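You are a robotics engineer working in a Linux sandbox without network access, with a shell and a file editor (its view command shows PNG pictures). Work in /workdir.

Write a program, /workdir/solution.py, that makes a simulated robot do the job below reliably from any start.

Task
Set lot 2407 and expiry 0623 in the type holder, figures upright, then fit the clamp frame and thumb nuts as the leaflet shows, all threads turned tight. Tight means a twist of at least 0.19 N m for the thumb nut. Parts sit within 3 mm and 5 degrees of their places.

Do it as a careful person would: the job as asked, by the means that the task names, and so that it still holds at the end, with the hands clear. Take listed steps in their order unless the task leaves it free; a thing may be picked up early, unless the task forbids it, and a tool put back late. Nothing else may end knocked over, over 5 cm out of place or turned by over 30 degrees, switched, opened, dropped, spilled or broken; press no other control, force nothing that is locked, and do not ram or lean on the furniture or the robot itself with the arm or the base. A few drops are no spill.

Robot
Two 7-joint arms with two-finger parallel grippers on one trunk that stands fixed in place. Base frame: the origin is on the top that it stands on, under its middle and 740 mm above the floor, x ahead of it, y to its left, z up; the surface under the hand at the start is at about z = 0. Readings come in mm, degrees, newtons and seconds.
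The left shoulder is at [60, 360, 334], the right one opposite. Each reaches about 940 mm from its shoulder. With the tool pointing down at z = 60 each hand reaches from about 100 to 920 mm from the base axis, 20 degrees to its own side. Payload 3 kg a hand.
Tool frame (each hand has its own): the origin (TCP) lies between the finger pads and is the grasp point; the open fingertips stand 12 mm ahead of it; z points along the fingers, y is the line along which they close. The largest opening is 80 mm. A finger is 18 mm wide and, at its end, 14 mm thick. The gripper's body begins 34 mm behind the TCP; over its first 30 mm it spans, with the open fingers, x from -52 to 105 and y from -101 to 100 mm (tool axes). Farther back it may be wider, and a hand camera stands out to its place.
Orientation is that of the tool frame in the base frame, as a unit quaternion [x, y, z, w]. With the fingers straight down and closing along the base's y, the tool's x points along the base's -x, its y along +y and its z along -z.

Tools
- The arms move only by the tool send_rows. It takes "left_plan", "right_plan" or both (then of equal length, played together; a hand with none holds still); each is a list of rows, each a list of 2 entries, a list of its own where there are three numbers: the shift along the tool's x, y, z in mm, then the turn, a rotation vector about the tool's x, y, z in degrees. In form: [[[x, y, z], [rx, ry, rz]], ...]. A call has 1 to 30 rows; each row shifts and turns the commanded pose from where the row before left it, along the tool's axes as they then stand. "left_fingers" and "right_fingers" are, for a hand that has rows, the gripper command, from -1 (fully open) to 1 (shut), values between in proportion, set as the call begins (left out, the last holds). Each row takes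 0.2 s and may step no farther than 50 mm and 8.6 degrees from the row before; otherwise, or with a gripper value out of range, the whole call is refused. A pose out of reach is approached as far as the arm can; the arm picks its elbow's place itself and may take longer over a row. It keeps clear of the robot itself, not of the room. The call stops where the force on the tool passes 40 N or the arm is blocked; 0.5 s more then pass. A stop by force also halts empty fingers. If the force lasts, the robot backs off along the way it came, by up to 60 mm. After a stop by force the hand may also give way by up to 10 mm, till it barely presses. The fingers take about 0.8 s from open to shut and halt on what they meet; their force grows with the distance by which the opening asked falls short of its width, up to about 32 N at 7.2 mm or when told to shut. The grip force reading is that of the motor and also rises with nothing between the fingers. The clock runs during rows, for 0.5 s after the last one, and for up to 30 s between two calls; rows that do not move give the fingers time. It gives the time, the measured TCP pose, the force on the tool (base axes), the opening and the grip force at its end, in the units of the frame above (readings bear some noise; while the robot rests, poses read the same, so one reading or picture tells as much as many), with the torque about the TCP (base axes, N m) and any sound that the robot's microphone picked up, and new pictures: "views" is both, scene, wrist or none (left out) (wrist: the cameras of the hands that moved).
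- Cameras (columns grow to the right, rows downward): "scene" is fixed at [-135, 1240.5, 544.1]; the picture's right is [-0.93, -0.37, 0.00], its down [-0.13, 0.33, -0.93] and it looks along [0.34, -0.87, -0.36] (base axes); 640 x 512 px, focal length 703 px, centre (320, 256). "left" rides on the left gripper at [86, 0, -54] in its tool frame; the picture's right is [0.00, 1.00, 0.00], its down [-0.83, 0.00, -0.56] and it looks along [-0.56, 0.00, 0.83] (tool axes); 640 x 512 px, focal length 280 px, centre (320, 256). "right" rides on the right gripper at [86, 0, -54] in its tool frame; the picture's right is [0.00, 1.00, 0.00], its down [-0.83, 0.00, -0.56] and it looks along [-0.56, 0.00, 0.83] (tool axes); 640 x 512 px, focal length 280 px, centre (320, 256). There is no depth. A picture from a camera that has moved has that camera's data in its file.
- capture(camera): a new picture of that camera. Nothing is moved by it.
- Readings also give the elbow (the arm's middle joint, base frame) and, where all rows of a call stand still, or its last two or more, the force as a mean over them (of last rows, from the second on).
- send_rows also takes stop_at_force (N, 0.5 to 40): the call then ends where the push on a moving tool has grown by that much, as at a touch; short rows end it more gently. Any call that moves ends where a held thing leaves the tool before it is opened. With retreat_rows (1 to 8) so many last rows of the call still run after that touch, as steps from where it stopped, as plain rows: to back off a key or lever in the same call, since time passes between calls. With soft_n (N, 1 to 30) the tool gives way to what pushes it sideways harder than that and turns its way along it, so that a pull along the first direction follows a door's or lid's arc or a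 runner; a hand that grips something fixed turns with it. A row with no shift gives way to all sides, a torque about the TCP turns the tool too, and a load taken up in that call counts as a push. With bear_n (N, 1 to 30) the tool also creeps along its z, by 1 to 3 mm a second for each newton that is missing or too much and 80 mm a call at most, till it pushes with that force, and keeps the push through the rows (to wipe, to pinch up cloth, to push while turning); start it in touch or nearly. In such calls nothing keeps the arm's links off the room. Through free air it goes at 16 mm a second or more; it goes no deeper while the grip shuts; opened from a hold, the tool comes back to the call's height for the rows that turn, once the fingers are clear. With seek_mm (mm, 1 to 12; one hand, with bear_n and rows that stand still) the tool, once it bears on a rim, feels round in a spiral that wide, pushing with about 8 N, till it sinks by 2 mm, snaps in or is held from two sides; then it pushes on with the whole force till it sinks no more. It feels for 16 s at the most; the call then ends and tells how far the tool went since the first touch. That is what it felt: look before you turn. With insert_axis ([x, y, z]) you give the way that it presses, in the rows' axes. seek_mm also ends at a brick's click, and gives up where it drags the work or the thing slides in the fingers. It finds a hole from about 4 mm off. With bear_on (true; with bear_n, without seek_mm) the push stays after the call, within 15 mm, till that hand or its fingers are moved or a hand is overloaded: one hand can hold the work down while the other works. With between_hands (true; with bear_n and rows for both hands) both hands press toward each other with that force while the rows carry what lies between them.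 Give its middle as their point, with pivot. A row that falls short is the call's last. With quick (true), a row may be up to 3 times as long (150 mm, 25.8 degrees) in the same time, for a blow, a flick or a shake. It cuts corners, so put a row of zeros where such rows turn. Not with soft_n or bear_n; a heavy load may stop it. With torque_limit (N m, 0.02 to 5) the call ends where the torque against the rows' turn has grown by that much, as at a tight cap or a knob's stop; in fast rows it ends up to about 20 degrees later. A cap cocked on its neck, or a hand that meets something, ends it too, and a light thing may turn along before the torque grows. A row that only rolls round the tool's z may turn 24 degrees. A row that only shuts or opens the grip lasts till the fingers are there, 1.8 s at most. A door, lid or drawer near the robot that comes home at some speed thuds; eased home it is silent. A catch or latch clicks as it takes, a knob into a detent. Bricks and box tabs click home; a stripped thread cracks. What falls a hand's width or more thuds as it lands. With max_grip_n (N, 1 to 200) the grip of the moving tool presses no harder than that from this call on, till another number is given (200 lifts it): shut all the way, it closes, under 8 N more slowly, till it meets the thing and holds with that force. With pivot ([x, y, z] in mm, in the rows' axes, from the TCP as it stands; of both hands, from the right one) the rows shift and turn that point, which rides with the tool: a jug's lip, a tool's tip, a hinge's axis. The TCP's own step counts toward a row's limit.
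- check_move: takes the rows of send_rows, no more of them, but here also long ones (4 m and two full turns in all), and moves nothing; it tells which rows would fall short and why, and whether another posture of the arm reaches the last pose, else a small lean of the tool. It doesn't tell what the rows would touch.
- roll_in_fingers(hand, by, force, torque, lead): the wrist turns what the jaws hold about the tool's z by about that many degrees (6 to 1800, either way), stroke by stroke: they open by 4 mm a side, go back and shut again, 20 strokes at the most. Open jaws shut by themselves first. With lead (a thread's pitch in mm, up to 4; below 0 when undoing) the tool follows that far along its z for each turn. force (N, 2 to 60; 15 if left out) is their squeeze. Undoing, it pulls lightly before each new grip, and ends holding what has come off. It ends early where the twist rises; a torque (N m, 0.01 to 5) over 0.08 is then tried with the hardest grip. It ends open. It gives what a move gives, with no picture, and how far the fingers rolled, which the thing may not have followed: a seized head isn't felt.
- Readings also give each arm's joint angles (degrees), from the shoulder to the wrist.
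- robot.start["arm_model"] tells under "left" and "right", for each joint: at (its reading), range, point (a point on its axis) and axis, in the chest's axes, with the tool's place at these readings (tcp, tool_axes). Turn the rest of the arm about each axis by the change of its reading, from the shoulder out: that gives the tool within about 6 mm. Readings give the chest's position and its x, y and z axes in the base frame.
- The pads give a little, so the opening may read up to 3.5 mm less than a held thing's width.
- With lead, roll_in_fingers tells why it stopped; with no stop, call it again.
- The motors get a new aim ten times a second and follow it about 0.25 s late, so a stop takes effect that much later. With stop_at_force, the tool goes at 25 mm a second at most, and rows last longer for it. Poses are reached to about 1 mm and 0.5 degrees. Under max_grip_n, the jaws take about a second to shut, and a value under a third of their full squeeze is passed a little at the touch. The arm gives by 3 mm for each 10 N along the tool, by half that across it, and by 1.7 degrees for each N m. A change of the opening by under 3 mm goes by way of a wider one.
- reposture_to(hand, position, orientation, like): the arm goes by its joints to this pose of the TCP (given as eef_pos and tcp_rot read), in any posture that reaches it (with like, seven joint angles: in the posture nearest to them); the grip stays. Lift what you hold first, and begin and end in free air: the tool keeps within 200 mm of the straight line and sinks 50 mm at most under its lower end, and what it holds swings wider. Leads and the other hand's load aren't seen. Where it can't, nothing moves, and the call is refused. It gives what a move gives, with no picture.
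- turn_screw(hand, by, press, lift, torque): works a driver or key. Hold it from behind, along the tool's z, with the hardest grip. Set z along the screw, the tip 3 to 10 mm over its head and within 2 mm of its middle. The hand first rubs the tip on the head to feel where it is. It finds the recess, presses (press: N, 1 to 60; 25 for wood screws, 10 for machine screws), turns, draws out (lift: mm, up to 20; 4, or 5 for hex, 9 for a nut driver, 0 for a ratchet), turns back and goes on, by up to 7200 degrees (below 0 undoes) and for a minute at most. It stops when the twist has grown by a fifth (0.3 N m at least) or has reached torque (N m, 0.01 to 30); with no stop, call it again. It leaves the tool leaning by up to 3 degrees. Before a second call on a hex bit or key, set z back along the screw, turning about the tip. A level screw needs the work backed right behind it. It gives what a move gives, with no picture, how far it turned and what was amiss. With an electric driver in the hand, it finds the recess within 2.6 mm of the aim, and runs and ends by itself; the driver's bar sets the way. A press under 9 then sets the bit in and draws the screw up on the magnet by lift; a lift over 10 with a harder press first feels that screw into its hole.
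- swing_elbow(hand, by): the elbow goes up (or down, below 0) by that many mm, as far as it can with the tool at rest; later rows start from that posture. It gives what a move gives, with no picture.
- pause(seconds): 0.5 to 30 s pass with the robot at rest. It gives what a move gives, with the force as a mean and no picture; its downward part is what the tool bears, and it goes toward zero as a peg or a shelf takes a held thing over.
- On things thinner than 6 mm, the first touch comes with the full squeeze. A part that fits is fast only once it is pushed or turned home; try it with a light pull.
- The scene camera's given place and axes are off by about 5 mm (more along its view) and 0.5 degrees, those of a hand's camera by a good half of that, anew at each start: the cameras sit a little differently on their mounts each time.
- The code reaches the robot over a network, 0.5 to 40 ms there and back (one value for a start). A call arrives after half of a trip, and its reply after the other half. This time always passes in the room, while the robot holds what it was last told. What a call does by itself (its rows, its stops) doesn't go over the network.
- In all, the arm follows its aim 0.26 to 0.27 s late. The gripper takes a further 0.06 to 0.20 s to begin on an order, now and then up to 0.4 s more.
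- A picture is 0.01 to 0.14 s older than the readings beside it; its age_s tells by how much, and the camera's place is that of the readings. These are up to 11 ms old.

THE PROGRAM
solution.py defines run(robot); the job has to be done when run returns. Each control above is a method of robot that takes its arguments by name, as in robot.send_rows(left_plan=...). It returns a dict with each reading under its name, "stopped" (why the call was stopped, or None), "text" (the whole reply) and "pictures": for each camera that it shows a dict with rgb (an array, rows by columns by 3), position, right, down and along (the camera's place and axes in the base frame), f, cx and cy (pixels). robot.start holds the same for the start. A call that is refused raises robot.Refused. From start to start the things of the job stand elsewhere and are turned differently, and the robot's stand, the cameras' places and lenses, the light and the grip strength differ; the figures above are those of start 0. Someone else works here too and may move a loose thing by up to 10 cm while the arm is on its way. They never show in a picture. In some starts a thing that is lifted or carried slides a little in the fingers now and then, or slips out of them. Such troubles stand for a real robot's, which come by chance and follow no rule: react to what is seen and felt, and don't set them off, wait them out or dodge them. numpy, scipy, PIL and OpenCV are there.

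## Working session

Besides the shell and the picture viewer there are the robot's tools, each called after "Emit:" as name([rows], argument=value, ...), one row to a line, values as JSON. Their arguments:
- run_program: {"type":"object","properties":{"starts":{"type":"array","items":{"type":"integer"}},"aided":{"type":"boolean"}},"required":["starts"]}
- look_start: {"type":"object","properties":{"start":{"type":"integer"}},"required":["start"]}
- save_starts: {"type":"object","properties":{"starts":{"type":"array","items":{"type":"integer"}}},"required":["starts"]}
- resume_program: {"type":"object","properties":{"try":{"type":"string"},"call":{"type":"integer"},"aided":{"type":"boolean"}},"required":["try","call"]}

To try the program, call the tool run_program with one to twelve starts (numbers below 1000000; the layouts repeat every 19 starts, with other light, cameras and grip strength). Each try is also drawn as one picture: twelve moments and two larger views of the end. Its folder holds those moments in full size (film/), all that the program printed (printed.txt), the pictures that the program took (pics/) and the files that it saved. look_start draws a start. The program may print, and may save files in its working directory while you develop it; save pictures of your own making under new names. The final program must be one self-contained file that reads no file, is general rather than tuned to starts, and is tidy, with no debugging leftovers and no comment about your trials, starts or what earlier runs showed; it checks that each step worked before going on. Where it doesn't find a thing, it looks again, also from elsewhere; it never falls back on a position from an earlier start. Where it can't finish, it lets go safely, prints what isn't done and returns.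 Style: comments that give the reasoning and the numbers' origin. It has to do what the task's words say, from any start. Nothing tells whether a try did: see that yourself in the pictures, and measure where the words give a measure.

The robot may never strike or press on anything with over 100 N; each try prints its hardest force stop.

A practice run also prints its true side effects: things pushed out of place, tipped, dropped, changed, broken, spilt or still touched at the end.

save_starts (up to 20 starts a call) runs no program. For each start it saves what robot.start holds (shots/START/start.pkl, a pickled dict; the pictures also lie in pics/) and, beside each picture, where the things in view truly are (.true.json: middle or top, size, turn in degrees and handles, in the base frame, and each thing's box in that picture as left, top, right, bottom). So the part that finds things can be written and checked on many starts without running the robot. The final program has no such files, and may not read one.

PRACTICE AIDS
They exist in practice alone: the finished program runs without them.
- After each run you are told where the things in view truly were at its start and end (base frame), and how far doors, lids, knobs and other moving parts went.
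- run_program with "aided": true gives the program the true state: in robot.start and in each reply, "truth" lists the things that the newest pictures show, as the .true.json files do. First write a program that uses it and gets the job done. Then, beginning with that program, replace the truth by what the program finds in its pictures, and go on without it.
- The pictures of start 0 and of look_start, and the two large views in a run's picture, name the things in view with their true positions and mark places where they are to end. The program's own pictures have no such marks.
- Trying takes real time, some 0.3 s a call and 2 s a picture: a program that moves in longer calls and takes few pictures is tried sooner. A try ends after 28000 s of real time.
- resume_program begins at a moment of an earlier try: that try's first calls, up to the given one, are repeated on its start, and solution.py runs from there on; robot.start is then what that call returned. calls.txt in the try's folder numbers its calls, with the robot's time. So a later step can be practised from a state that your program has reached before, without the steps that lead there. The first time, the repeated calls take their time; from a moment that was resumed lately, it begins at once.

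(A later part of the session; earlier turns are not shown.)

Emit:
run_program(starts=[100,101,102,103,104,105,106,107,108,109])

```text
start 100: the program ran to its end; ended at 884 s after 362 calls; force stops 0; side effects: none; picture: runs/045_start100/film.png
truly, at the start (base frame, mm): figure two type middle [434.0, 133.0, 14.0], turned -116.0 degrees; figure zero type middle [351.0, -24.0, 14.0], turned -15.0 degrees; figure seven type middle [407.0, -19.0, 14.0], turned -38.0 degrees; figure zero type middle [505.0, 360.0, 14.0], turned 14.0 degrees; figure six type middle [449.0, -2.0, 14.0], turned 151.0 degrees; figure two type middle [300.0, 437.0, 14.0], turned 73.0 degrees; figure three type middle [293.0, 402.0, 14.0], turned 78.0 degrees; blue clamp frame middle [413.0, -237.0, 18.0], turned -90.0 degrees; thumb nut middle [340.0, 46.0, 9.0], turned 49.0 degrees; thumb nut middle [476.0, -260.0, 9.0], turned -79.0 degrees; figure one type middle [390.0, 291.0, 22.0], turned -90.0 degrees; code leaflet middle [606.0, 6.0, 133.0], turned -87.0 degrees; type brush middle [635.0, 520.0, 17.0], turned -100.0 degrees; type board middle [365.0, 275.0, 7.0], turned -90.0 degrees; figure five type middle [340.0, 291.0, 22.0], turned -90.0 degrees; figure eight type middle [340.0, 195.0, 22.0], turned -90.0 degrees
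truly, at the end (base frame, mm): figure two type middle [260.0, 72.0, 34.0], turned -90.0 degrees; figure four type middle [260.0, 53.0, 34.0], turned -90.0 degrees; figure zero type middle [260.0, 34.0, 34.0], turned 90.0 degrees; figure seven type middle [260.0, 16.0, 34.0], turned -90.0 degrees; figure zero type middle [260.0, -15.0, 34.0], turned -90.0 degrees; figure six type middle [260.0, -34.0, 34.0], turned -90.0 degrees; figure two type middle [260.0, -54.0, 34.0], turned -90.0 degrees; figure three type middle [260.0, -72.0, 34.0], turned -90.0 degrees; blue clamp frame middle [260.0, 1.0, 36.0], turned -90.0 degrees; thumb nut middle [260.0, 118.0, 49.0], turned 172.0 degrees; thumb nut middle [260.0, -118.0, 49.0], turned -106.0 degrees
figure 2 in pocket 1: the type is not where it was
The code is set, the frame is on and both nuts are tight.

start 101: the program ran to its end; ended at 1335 s after 601 calls; force stops 0; side effects: none; picture: runs/045_start101/film.png
truly, at the start (base frame, mm): figure two type middle [280.0, 229.0, 14.0], turned -52.0 degrees; figure four type middle [329.0, 176.0, 14.0], turned -134.0 degrees; figure zero type middle [394.0, -270.0, 14.0], turned -35.0 degrees; figure seven type middle [329.0, -326.0, 14.0], turned 113.0 degrees; figure zero type middle [305.0, -189.0, 14.0], turned 8.0 degrees; figure six type middle [267.0, -60.0, 7.0], turned -33.0 degrees; figure two type middle [126.0, 193.0, 14.0], turned 177.0 degrees; figure three type middle [263.0, -158.0, 14.0], turned -39.0 degrees; blue clamp frame middle [283.0, -499.0, 18.0], turned -71.0 degrees; thumb nut middle [284.0, -250.0, 9.0], turned -102.0 degrees; code leaflet middle [545.0, -176.0, 133.0], turned -91.0 degrees; frame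 rest middle [283.0, -499.0, 7.0], turned -71.0 degrees; figure one type middle [364.0, -5.0, 22.0], turned -85.0 degrees; type board middle [340.0, -23.0, 7.0], turned -85.0 degrees; figure five type middle [314.0, -9.0, 22.0], turned -85.0 degrees; figure eight type middle [322.0, -105.0, 22.0], turned -85.0 degrees
truly, at the end (base frame, mm): figure two type middle [210.0, -128.0, 34.0], turned -90.0 degrees; figure four type middle [210.0, -147.0, 34.0], turned -90.0 degrees; figure zero type middle [210.0, -216.0, 34.0], turned -90.0 degrees; figure seven type middle [210.0, -184.0, 34.0], turned -90.0 degrees; figure zero type middle [210.0, -166.0, 34.0], turned -90.0 degrees; figure six type middle [210.0, -235.0, 34.0], turned -90.0 degrees; figure two type middle [210.0, -254.0, 34.0], turned -90.0 degrees; figure three type middle [210.0, -273.0, 34.0], turned -90.0 degrees; blue clamp frame middle [209.0, -201.0, 36.0], turned -90.0 degrees; thumb nut middle [210.0, -318.0, 49.0], turned -20.0 degrees; thumb nut middle [210.0, -82.0, 49.0], turned -70.0 degrees
laying the parts out: the nut is not as it was put down
figure 6 in pocket 6: stopped (left hand): the held thing left the tool; the commanded pose is now the measured one
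the clamp frame: the frame has shifted in the fingers
The code is set, the frame is on and both nuts are tight.

start 102: the program ran to its end; ended at 900 s after 375 calls; force stops 0; side effects: none; picture: runs/045_start102/film.png
truly, at the start (base frame, mm): figure two type middle [363.0, 167.0, 14.0], turned -132.0 degrees; figure four type middle [165.0, 259.0, 14.0], turned -89.0 degrees; figure zero type middle [457.0, 54.0, 14.0], turned 124.0 degrees; figure seven type middle [395.0, -17.0, 14.0], turned 52.0 degrees; figure zero type middle [538.0, 301.0, 14.0], turned -170.0 degrees; figure six type middle [392.0, 59.0, 14.0], turned -50.0 degrees; figure two type middle [448.0, 307.0, 14.0], turned 176.0 degrees; figure three type middle [127.0, 1.0, 14.0], turned 43.0 degrees; blue clamp frame middle [299.0, -244.0, 18.0], turned -82.0 degrees; thumb nut middle [380.0, -64.0, 9.0], turned 147.0 degrees; thumb nut middle [409.0, -268.0, 9.0], turned 79.0 degrees; code leaflet middle [605.0, 48.0, 133.0], turned -91.0 degrees; magnifying glass middle [635.0, -450.0, 9.0], turned -70.0 degrees; figure one type middle [390.0, 341.0, 22.0], turned -90.0 degrees; type board middle [365.0, 325.0, 7.0], turned -90.0 degrees; type brush middle [635.0, 570.0, 17.0], turned -100.0 degrees
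truly, at the end (base frame, mm): figure two type middle [260.0, 122.0, 34.0], turned -90.0 degrees; figure four type middle [260.0, 103.0, 34.0], turned -90.0 degrees; figure zero type middle [260.0, 84.0, 34.0], turned 89.0 degrees; figure seven type middle [260.0, 66.0, 34.0], turned -90.0 degrees; figure zero type middle [260.0, 34.0, 34.0], turned 90.0 degrees; figure six type middle [260.0, 16.0, 34.0], turned -90.0 degrees; figure two type middle [260.0, -3.0, 34.0], turned -90.0 degrees; figure three type middle [260.0, -23.0, 34.0], turned -90.0 degrees; blue clamp frame middle [260.0, 49.0, 36.0], turned -90.0 degrees; thumb nut middle [260.0, 168.0, 49.0], turned -3.0 degrees; thumb nut middle [260.0, -68.0, 49.0], turned 107.0 degrees
figure 3 in pocket 8: stopped (left hand): the held thing left the tool; the commanded pose is now the measured one
The code is set, the frame is on and both nuts are tight.

start 103: the program ran to its end; ended at 998 s after 437 calls; force stops 0; side effects: none; picture: runs/045_start103/film.png
truly, at the start (base frame, mm): figure two type middle [505.0, 336.0, 14.0], turned -27.0 degrees; figure four type middle [464.0, 330.0, 14.0], turned 65.0 degrees; figure zero type middle [221.0, 265.0, 14.0], turned 90.0 degrees; figure seven type middle [328.0, 120.0, 14.0], turned 92.0 degrees; figure six type middle [266.0, 234.0, 14.0], turned -59.0 degrees; figure two type middle [419.0, 125.0, 14.0], turned 48.0 degrees; figure three type middle [404.0, 178.0, 14.0], turned 96.0 degrees; blue clamp frame middle [373.0, -205.0, 18.0], turned -97.0 degrees; thumb nut middle [337.0, 66.0, 9.0], turned -32.0 degrees; thumb nut middle [278.0, -123.0, 9.0], turned 127.0 degrees; code leaflet middle [576.0,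 71.0, 133.0], turned -88.0 degrees; figure one type middle [390.0, 341.0, 22.0], turned -90.0 degrees; figure five type middle [340.0, 341.0, 22.0], turned -90.0 degrees; type board middle [365.0, 325.0, 7.0], turned -90.0 degrees; type brush middle [635.0, 570.0, 17.0], turned -100.0 degrees; figure eight type middle [340.0, 245.0, 22.0], turned -90.0 degrees
truly, at the end (base frame, mm): figure two type middle [260.0, -3.0, 34.0], turned -90.0 degrees; figure four type middle [260.0, 104.0, 34.0], turned -90.0 degrees; figure zero type middle [260.0, 85.0, 34.0], turned -90.0 degrees; figure seven type middle [260.0, 66.0, 34.0], turned -90.0 degrees; figure zero type middle [260.0, 34.0, 34.0], turned 90.0 degrees; figure six type middle [260.0, 15.0, 34.0], turned -90.0 degrees; figure two type middle [260.0, 123.0, 34.0], turned -90.0 degrees; figure three type middle [260.0, -22.0, 34.0], turned -90.0 degrees; blue clamp frame middle [260.0, 49.0, 36.0], turned -90.0 degrees; thumb nut middle [260.0, 168.0, 49.0], turned 26.0 degrees; thumb nut middle [260.0, -68.0, 49.0], turned 125.0 degrees
figure 6 in pocket 6: the type has slipped
The code is set, the frame is on and both nuts are tight.

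start 104: the program ran to its end; ended at 977 s after 406 calls; force stops 0; side effects: none; picture: runs/045_start104/film.png
truly, at the start (base frame, mm): figure two type middle [362.0, -70.0, 14.0], turned 17.0 degrees; figure four type middle [182.0, 129.0, 14.0], turned -86.0 degrees; figure zero type middle [207.0, 311.0, 14.0], turned -164.0 degrees; figure seven type middle [362.0, 44.0, 14.0], turned -50.0 degrees; figure zero type middle [398.0, 388.0, 14.0], turned 178.0 degrees; figure six type middle [380.0, 97.0, 14.0], turned 8.0 degrees; figure two type middle [447.0, 110.0, 14.0], turned -123.0 degrees; figure three type middle [543.0, 126.0, 14.0], turned -136.0 degrees; blue clamp frame middle [384.0, -239.0, 18.0], turned -78.0 degrees; thumb nut middle [423.0, 60.0, 9.0], turned -140.0 degrees; thumb nut middle [242.0, -288.0, 9.0], turned -50.0 degrees; code leaflet middle [587.0, -162.0, 133.0], turned -92.0 degrees; figure one type middle [390.0, 241.0, 22.0], turned -90.0 degrees; figure five type middle [340.0, 241.0, 22.0], turned -90.0 degrees; type board middle [365.0, 225.0, 7.0], turned -90.0 degrees; figure eight type middle [340.0, 145.0, 22.0], turned -90.0 degrees
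truly, at the end (base frame, mm): figure two type middle [260.0, -104.0, 34.0], turned -90.0 degrees; figure four type middle [260.0, 3.0, 34.0], turned -91.0 degrees; figure zero type middle [260.0, -66.0, 34.0], turned -90.0 degrees; figure seven type middle [260.0, -35.0, 34.0], turned -90.0 degrees; figure zero type middle [260.0, -16.0, 34.0], turned 90.0 degrees; figure six type middle [260.0, -85.0, 34.0], turned -90.0 degrees; figure two type middle [260.0, 23.0, 34.0], turned -90.0 degrees; figure three type middle [260.0, -123.0, 34.0], turned -90.0 degrees; blue clamp frame middle [260.0, -51.0, 36.0], turned -90.0 degrees; thumb nut middle [260.0, 68.0, 49.0], turned 38.0 degrees; thumb nut middle [260.0, -168.0, 49.0], turned -21.0 degrees
figure 2 in pocket 1: the type has slipped
figure 2 in pocket 7: stopped in row 7 (left hand): the held thing left the tool; the commanded pose is now the measured one
The code is set, the frame is on and both nuts are tight.

start 105: the program ran to its end; ended at 1176 s after 511 calls; force stops 0; side effects: none; picture: runs/045_start105/film.png
truly, at the start (base frame, mm): figure two type middle [199.0, 208.0, 14.0], turned 46.0 degrees; figure four type middle [363.0, 7.0, 14.0], turned -150.0 degrees; figure zero type middle [307.0, 30.0, 7.0], turned 25.0 degrees; figure seven type middle [452.0, 36.0, 14.0], turned 54.0 degrees; figure zero type middle [362.0, 81.0, 14.0], turned -177.0 degrees; figure six type middle [187.0, -35.0, 7.0], turned 100.0 degrees; figure two type middle [329.0, 360.0, 14.0], turned -167.0 degrees; figure three type middle [481.0, 236.0, 14.0], turned -98.0 degrees; blue clamp frame middle [348.0, -353.0, 18.0], turned -117.0 degrees; thumb nut middle [150.0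, -138.0, 9.0], turned -115.0 degrees; thumb nut middle [385.0, -131.0, 9.0], turned 129.0 degrees; code leaflet middle [594.0, -79.0, 133.0], turned -92.0 degrees; type brush middle [635.0, 470.0, 17.0], turned -100.0 degrees; figure one type middle [390.0, 241.0, 22.0], turned -90.0 degrees; type board middle [365.0, 225.0, 7.0], turned -90.0 degrees; figure five type middle [340.0, 241.0, 22.0], turned -90.0 degrees
truly, at the end (base frame, mm): figure two type middle [260.0, -104.0, 34.0], turned -90.0 degrees; figure zero type middle [260.0, -65.0, 34.0], turned 90.0 degrees; figure six type middle [260.0, -84.0, 34.0], turned -90.0 degrees; figure three type middle [260.0, -123.0, 34.0], turned -90.0 degrees; blue clamp frame middle [260.0, -49.0, 36.0], turned -90.0 degrees; thumb nut middle [260.0, -168.0, 49.0], turned -90.0 degrees; thumb nut middle [260.0, 68.0, 49.0], turned 65.0 degrees
figure 6 in pocket 6: stopped (left hand): the held thing left the tool; the commanded pose is now the measured one
the clamp frame: stopped (left hand): the held thing left the tool; the commanded pose is now the measured one
the clamp frame: the frame has slipped
The code is set, the frame is on and both nuts are tight.

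start 106: the program ran to its end; ended at 963 s after 397 calls; force stops 0; side effects: none; picture: runs/045_start106/film.png
truly, at the start (base frame, mm): figure two type middle [190.0, 146.0, 7.0], turned -38.0 degrees; figure four type middle [185.0, 317.0, 14.0], turned -175.0 degrees; figure zero type middle [377.0, 289.0, 14.0], turned -17.0 degrees; figure seven type middle [406.0, 168.0, 14.0], turned -110.0 degrees; figure zero type middle [452.0, 152.0, 14.0], turned 15.0 degrees; figure six type middle [268.0, 469.0, 14.0], turned -60.0 degrees; figure two type middle [365.0, 113.0, 14.0], turned -80.0 degrees; figure three type middle [166.0, 230.0, 14.0], turned 88.0 degrees; blue clamp frame middle [353.0, -50.0, 18.0], turned -119.0 degrees; thumb nut middle [97.0, -2.0, 9.0], turned -174.0 degrees; thumb nut middle [134.0, -221.0, 9.0], turned -161.0 degrees; code leaflet middle [599.0, 271.0, 133.0], turned -94.0 degrees; figure one type middle [390.0, 441.0, 22.0], turned -90.0 degrees; type board middle [365.0, 425.0, 7.0], turned -90.0 degrees; figure five type middle [340.0, 441.0, 22.0], turned -90.0 degrees; figure eight type middle [340.0, 345.0, 22.0], turned -90.0 degrees
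truly, at the end (base frame, mm): figure two type middle [260.0, 96.0, 34.0], turned -90.0 degrees; figure four type middle [260.0, 204.0, 34.0], turned -90.0 degrees; figure zero type middle [260.0, 184.0, 34.0], turned -90.0 degrees; figure seven type middle [260.0, 166.0, 34.0], turned -90.0 degrees; figure zero type middle [260.0, 134.0, 34.0], turned 90.0 degrees; figure six type middle [260.0, 116.0, 34.0], turned -90.0 degrees; figure two type middle [260.0, 223.0, 34.0], turned -90.0 degrees; figure three type middle [260.0, 78.0, 34.0], turned -90.0 degrees; blue clamp frame middle [260.0, 151.0, 36.0], turned -90.0 degrees; thumb nut middle [260.0, 268.0, 49.0], turned -151.0 degrees; thumb nut middle [260.0, 32.0, 49.0], turned 137.0 degrees
figure 7 in pocket 4: the type has slipped
figure 2 in pocket 7: the type is not where it was
The code is set, the frame is on and both nuts are tight.

start 107: the program ran to its end; ended at 1165 s after 505 calls; force stops 0; side effects: none; picture: runs/045_start107/film.png
truly, at the start (base frame, mm): figure two type middle [433.0, 88.0, 14.0], turned -171.0 degrees; figure four type middle [340.0, 509.0, 14.0], turned -19.0 degrees; figure zero type middle [338.0, 200.0, 14.0], turned 4.0 degrees; figure seven type middle [168.0, 313.0, 14.0], turned 148.0 degrees; figure zero type middle [202.0, 236.0, 14.0], turned -109.0 degrees; figure six type middle [256.0, 349.0, 14.0], turned -81.0 degrees; figure two type middle [307.0, 141.0, 7.0], turned -138.0 degrees; figure three type middle [438.0, 186.0, 14.0], turned 129.0 degrees; blue clamp frame middle [334.0, -192.0, 18.0], turned -74.0 degrees; thumb nut middle [300.0, -21.0, 9.0], turned 125.0 degrees; figure one type middle [390.0,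 341.0, 22.0], turned -90.0 degrees; type brush middle [635.0, 570.0, 17.0], turned -100.0 degrees; code leaflet middle [584.0, 16.0, 133.0], turned -92.0 degrees; type board middle [365.0, 325.0, 7.0], turned -90.0 degrees; figure five type middle [340.0, 341.0, 22.0], turned -90.0 degrees; figure eight type middle [340.0, 245.0, 22.0], turned -90.0 degrees
truly, at the end (base frame, mm): figure two type middle [260.0, 123.0, 34.0], turned -90.0 degrees; figure four type middle [260.0, 104.0, 34.0], turned -90.0 degrees; figure zero type middle [260.0, 84.0, 34.0], turned -90.0 degrees; figure seven type middle [260.0, 65.0, 34.0], turned -90.0 degrees; figure zero type middle [260.0, 34.0, 34.0], turned 90.0 degrees; figure six type middle [260.0, 15.0, 34.0], turned -90.0 degrees; figure two type middle [260.0, -4.0, 34.0], turned -90.0 degrees; figure three type middle [260.0, -23.0, 34.0], turned -89.0 degrees; blue clamp frame middle [260.0, 49.0, 36.0], turned -90.0 degrees; thumb nut middle [260.0, -68.0, 49.0], turned 37.0 degrees; thumb nut middle [260.0, 168.0, 49.0], turned -156.0 degrees
figure 6 in pocket 6: the type has slipped
figure 6 in pocket 6: the type is not where it was
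figure 6 in pocket 6: stopped (right hand): the held thing left the tool; the commanded pose is now the measured one
figure 3 in pocket 8: stopped in row 7 (right hand): the held thing left the tool; the commanded pose is now the measured one
the thumb nut at the EXP end: the nut is not as it was put down
The code is set, the frame is on and both nuts are tight.

start 108: the program ran to its end; ended at 1198 s after 543 calls; force stops 0; side effects: none; picture: runs/045_start108/film.png
truly, at the start (base frame, mm): figure two type middle [383.0, 156.0, 14.0], turned -108.0 degrees; figure four type middle [350.0, 15.0, 14.0], turned 97.0 degrees; figure zero type middle [458.0, 281.0, 14.0], turned -34.0 degrees; figure seven type middle [187.0, 323.0, 14.0], turned -140.0 degrees; figure zero type middle [168.0, 191.0, 10.0], turned 41.0 degrees; figure six type middle [217.0, 269.0, 7.0], turned 64.0 degrees; figure two type middle [323.0, -112.0, 14.0], turned 98.0 degrees; figure three type middle [323.0, 119.0, 14.0], turned -52.0 degrees; blue clamp frame middle [326.0, -293.0, 18.0], turned -95.0 degrees; thumb nut middle [301.0, 10.0, 9.0], turned -79.0 degrees; thumb nut middle [69.0, -110.0, 9.0], turned -179.0 degrees; code leaflet middle [545.0, 0.0, 133.0], turned -94.0 degrees; frame rest middle [326.0, -293.0, 7.0], turned -95.0 degrees; figure one type middle [340.0, 291.0, 22.0], turned -90.0 degrees; type board middle [315.0, 275.0, 7.0], turned -90.0 degrees; figure five type middle [290.0, 291.0, 22.0], turned -90.0 degrees
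truly, at the end (base frame, mm): figure two type middle [210.0, -53.0, 34.0], turned -90.0 degrees; figure four type middle [210.0, 54.0, 34.0], turned -90.0 degrees; figure zero type middle [210.0, 34.0, 34.0], turned 90.0 degrees; figure seven type middle [210.0, 15.0, 34.0], turned -90.0 degrees; figure zero type middle [210.0, -15.0, 34.0], turned -90.0 degrees; figure six type middle [210.0, -35.0, 34.0], turned -90.0 degrees; figure two type middle [210.0, 73.0, 34.0], turned -90.0 degrees; figure three type middle [210.0, -73.0, 34.0], turned -90.0 degrees; blue clamp frame middle [211.0, 0.0, 36.0], turned -90.0 degrees; thumb nut middle [210.0, 118.0, 49.0], turned 71.0 degrees; thumb nut middle [210.0, -118.0, 49.0], turned -153.0 degrees
figure 0 in pocket 3: the type has slipped
figure 0 in pocket 3: stopped in row 7 (right hand): the held thing left the tool; the commanded pose is now the measured one
figure 0 in pocket 5: stopped in row 6 (right hand): the held thing left the tool; the commanded pose is now the measured one
The code is set, the frame is on and both nuts are tight.

start 109: the program ran to its end; ended at 909 s after 380 calls; force stops 0; side effects: none; picture: runs/045_start109/film.png
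truly, at the start (base frame, mm): figure two type middle [410.0, -111.0, 14.0], turned 15.0 degrees; figure four type middle [348.0, 27.0, 14.0], turned -87.0 degrees; figure zero type middle [470.0, 310.0, 14.0], turned 119.0 degrees; figure seven type middle [550.0, 205.0, 14.0], turned -67.0 degrees; figure zero type middle [266.0, 229.0, 14.0], turned 30.0 degrees; figure six type middle [396.0, -24.0, 14.0], turned 179.0 degrees; figure three type middle [453.0, 45.0, 14.0], turned 164.0 degrees; blue clamp frame middle [423.0, -296.0, 18.0], turned -90.0 degrees; thumb nut middle [257.0, -300.0, 9.0], turned 106.0 degrees; thumb nut middle [347.0, -245.0, 9.0], turned 163.0 degrees; code leaflet middle [590.0, -93.0, 133.0], turned -93.0 degrees; frame rest middle [423.0, -296.0, 7.0], turned -90.0 degrees; figure one type middle [390.0, 241.0, 22.0], turned -90.0 degrees; type brush middle [635.0, 470.0, 17.0], turned -100.0 degrees; type board middle [365.0, 225.0, 7.0], turned -90.0 degrees; magnifying glass middle [635.0, -550.0, 9.0], turned -70.0 degrees
truly, at the end (base frame, mm): figure two type middle [260.0, 23.0, 34.0], turned -90.0 degrees; figure four type middle [260.0, 4.0, 34.0], turned -90.0 degrees; figure zero type middle [260.0, -16.0, 34.0], turned 90.0 degrees; figure seven type middle [260.0, -34.0, 34.0], turned -90.0 degrees; figure zero type middle [260.0, -65.0, 34.0], turned 90.0 degrees; figure six type middle [260.0, -85.0, 34.0], turned -90.0 degrees; figure two type middle [260.0, -104.0, 34.0], turned -90.0 degrees; figure three type middle [260.0, -123.0, 34.0], turned -90.0 degrees; blue clamp frame middle [261.0, -50.0, 36.0], turned -90.0 degrees; thumb nut middle [260.0, -168.0, 49.0], turned -167.0 degrees; thumb nut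 middle [260.0, 68.0, 49.0], turned -143.0 degrees
figure 6 in pocket 6: stopped (left hand): the held thing left the tool; the commanded pose is now the measured one
The code is set, the frame is on and both nuts are tight.
```

View /workdir/runs/045_start105/film.png

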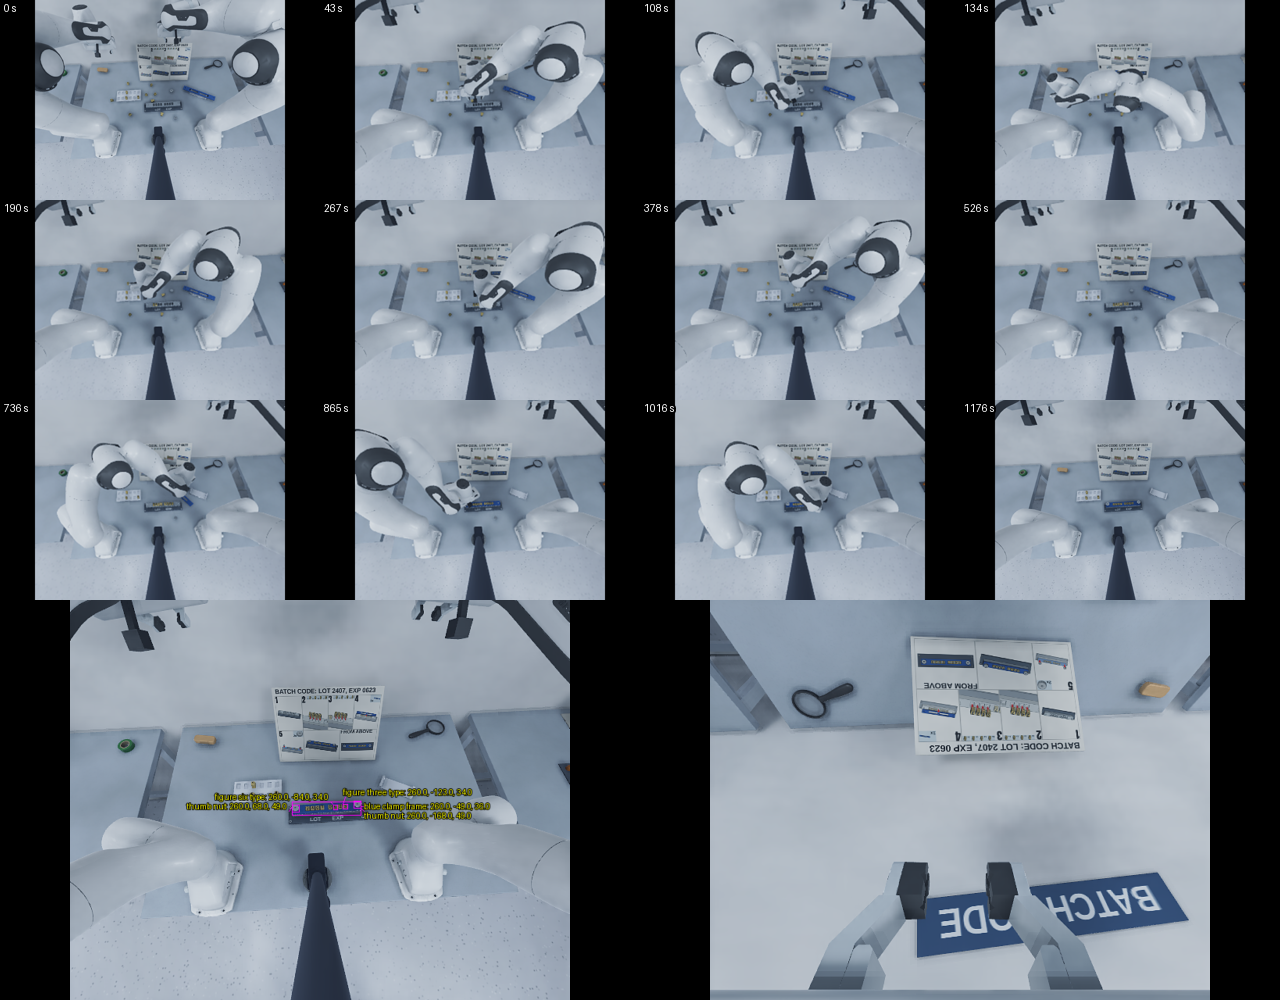

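```bash
cd /workdir; cmp solution.py /tmp/final_v1.py && echo same; ls runs/045_start105 runs/045_start105/pics | head -30; ls runs/045_start105/pics | tail -12; head -5 runs/045_start105/calls.txt; cat runs/045_start105/printed.txt
```

```text
same
runs/045_start105:
calls.txt
film
film.png
pics
printed.txt
solution.py

runs/045_start105/pics:
000_left.json
000_left.png
000_right.json
000_right.png
000_scene.json
000_scene.png
007_left.json
007_left.png
011_left.json
011_left.png
013_left.json
013_left.png
016_left.json
016_left.png
019_right.json
019_right.png
023_right.json
023_right.png
026_right.json
026_right.png
028_right.json
438_left.json
438_left.png
447_left.json
447_left.png
500_left.json
500_left.png
503_left.json
503_left.png
512_left.json
512_left.png
564_left.json
564_left.png
1 1.4 s send_rows
2 2.3 s send_rows
3 4.0 s reposture_to
4 5.7 s reposture_to
5 7.4 s reposture_to
figure 6 in pocket 6: stopped (left hand): the held thing left the tool; the commanded pose is now the measured one
the clamp frame: stopped (left hand): the held thing left the tool; the commanded pose is now the measured one
the clamp frame: the frame has slipped
The code is set, the frame is on and both nuts are tight.
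```

```bash
cd /workdir && cat > dev/ends.py <<'E'
"""ends.py RUN... : the last nut-check picture of each try, cropped to the holder"""
import sys,glob,json,cv2,numpy as np
tiles=[]
for run in sys.argv[1:]:
    fs=sorted(f for f in glob.glob(f'/workdir/runs/{run}/pics/*.png') if 'scene' not in f)
    best=None
    for f in fs[-4:]:
        im=cv2.imread(f); b,g,r=cv2.split(im.astype(int)); brass=((r-b)>35); blue=(b-r)>70
        if best is None or brass.sum()>best[0]*0.8: best=(brass.sum(),f,im,brass)
    _,f,im,brass=best; ys,xs=np.nonzero(brass); cx,cy=int(np.median(xs)),int(np.median(ys))
    t=cv2.getRectSubPix(im,(400,300),(float(np.clip(cx,200,440)),float(np.clip(cy,150,362))))
    cv2.putText(t,run[4:]+' '+f.split('/')[-1],(4,14),0,0.5,(0,0,255),1); tiles.append(t)
while len(tiles)%4: tiles.append(0*tiles[0])
cv2.imwrite('/tmp/a.png',np.vstack([np.hstack(tiles[i:i+4]) for i in range(0,len(tiles),4)]))
E
python dev/ends.py $(ls runs | grep ^045_)
```

```text
(no output)
```

View /tmp/a.png

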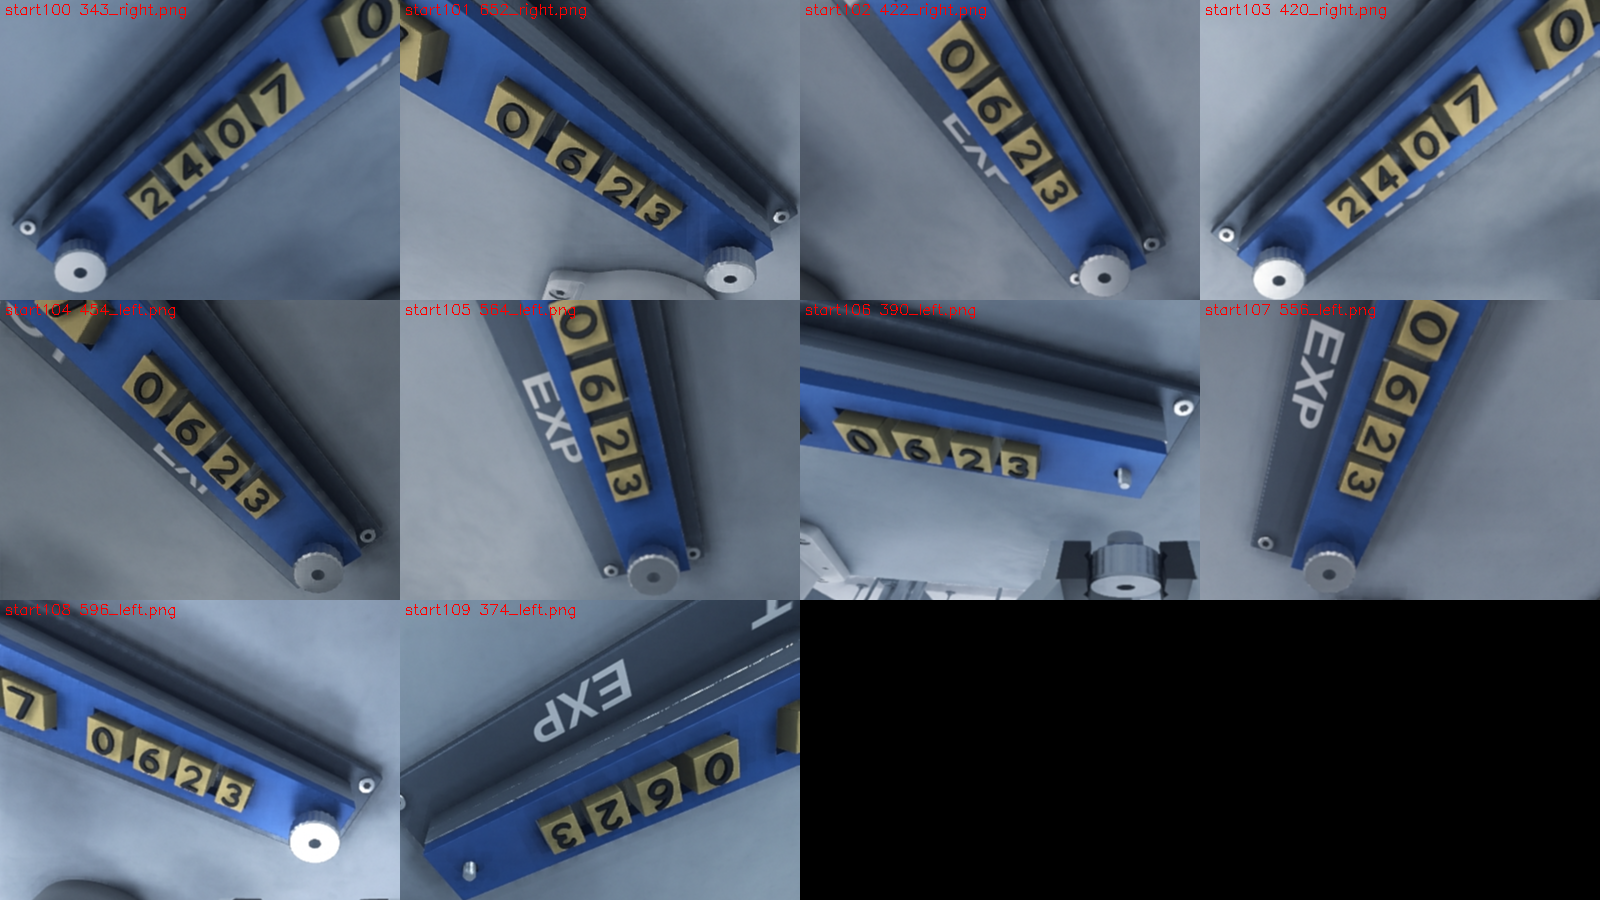

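```bash
cd /workdir && python - <<'E'
import cv2,numpy as np
ims=[cv2.imread(f'runs/045_start105/pics/{n}_left.png') for n in (447,500)]
cv2.imwrite('/tmp/a.png',np.hstack(ims))
E
for r in runs/02[2-6]_* runs/031_* runs/043_*; do [ -f $r/log.txt ] && echo -n "$(basename $r):$(grep -a -c 'TROUBLE.*\(left the tool\|has slipped\)' $r/log.txt)/$(grep -a -c '^gripped' $r/log.txt) "; done
```

```text
022_start22:0/0 022_start25:0/0 022_start29:0/0 022_start30:0/0 022_start31:0/0 022_start34:0/0 022_start36:0/0 022_start37:0/0 023_start38:0/11 023_start44:0/19 023_start48:0/15 023_start49:0/14 023_start50:1/18 023_start51:5/24 023_start53:0/14 023_start55:2/15 025_start57:0/23 025_start58:0/12 025_start59:0/21 025_start60:0/17 025_start63:1/31 025_start69:0/32 026_start57:0/12 026_start59:0/13 026_start61:0/11 026_start62:0/11 026_start63:0/19 026_start69:0/15 031_start64:0/13 031_start65:0/13 031_start66:0/12 031_start70:0/17 031_start71:3/12 031_start73:0/13 031_start75:3/17 043_start78:5/23 043_start82:0/16 043_start86:3/21 043_start87:0/12 043_start90:0/11 043_start93:0/13 
```

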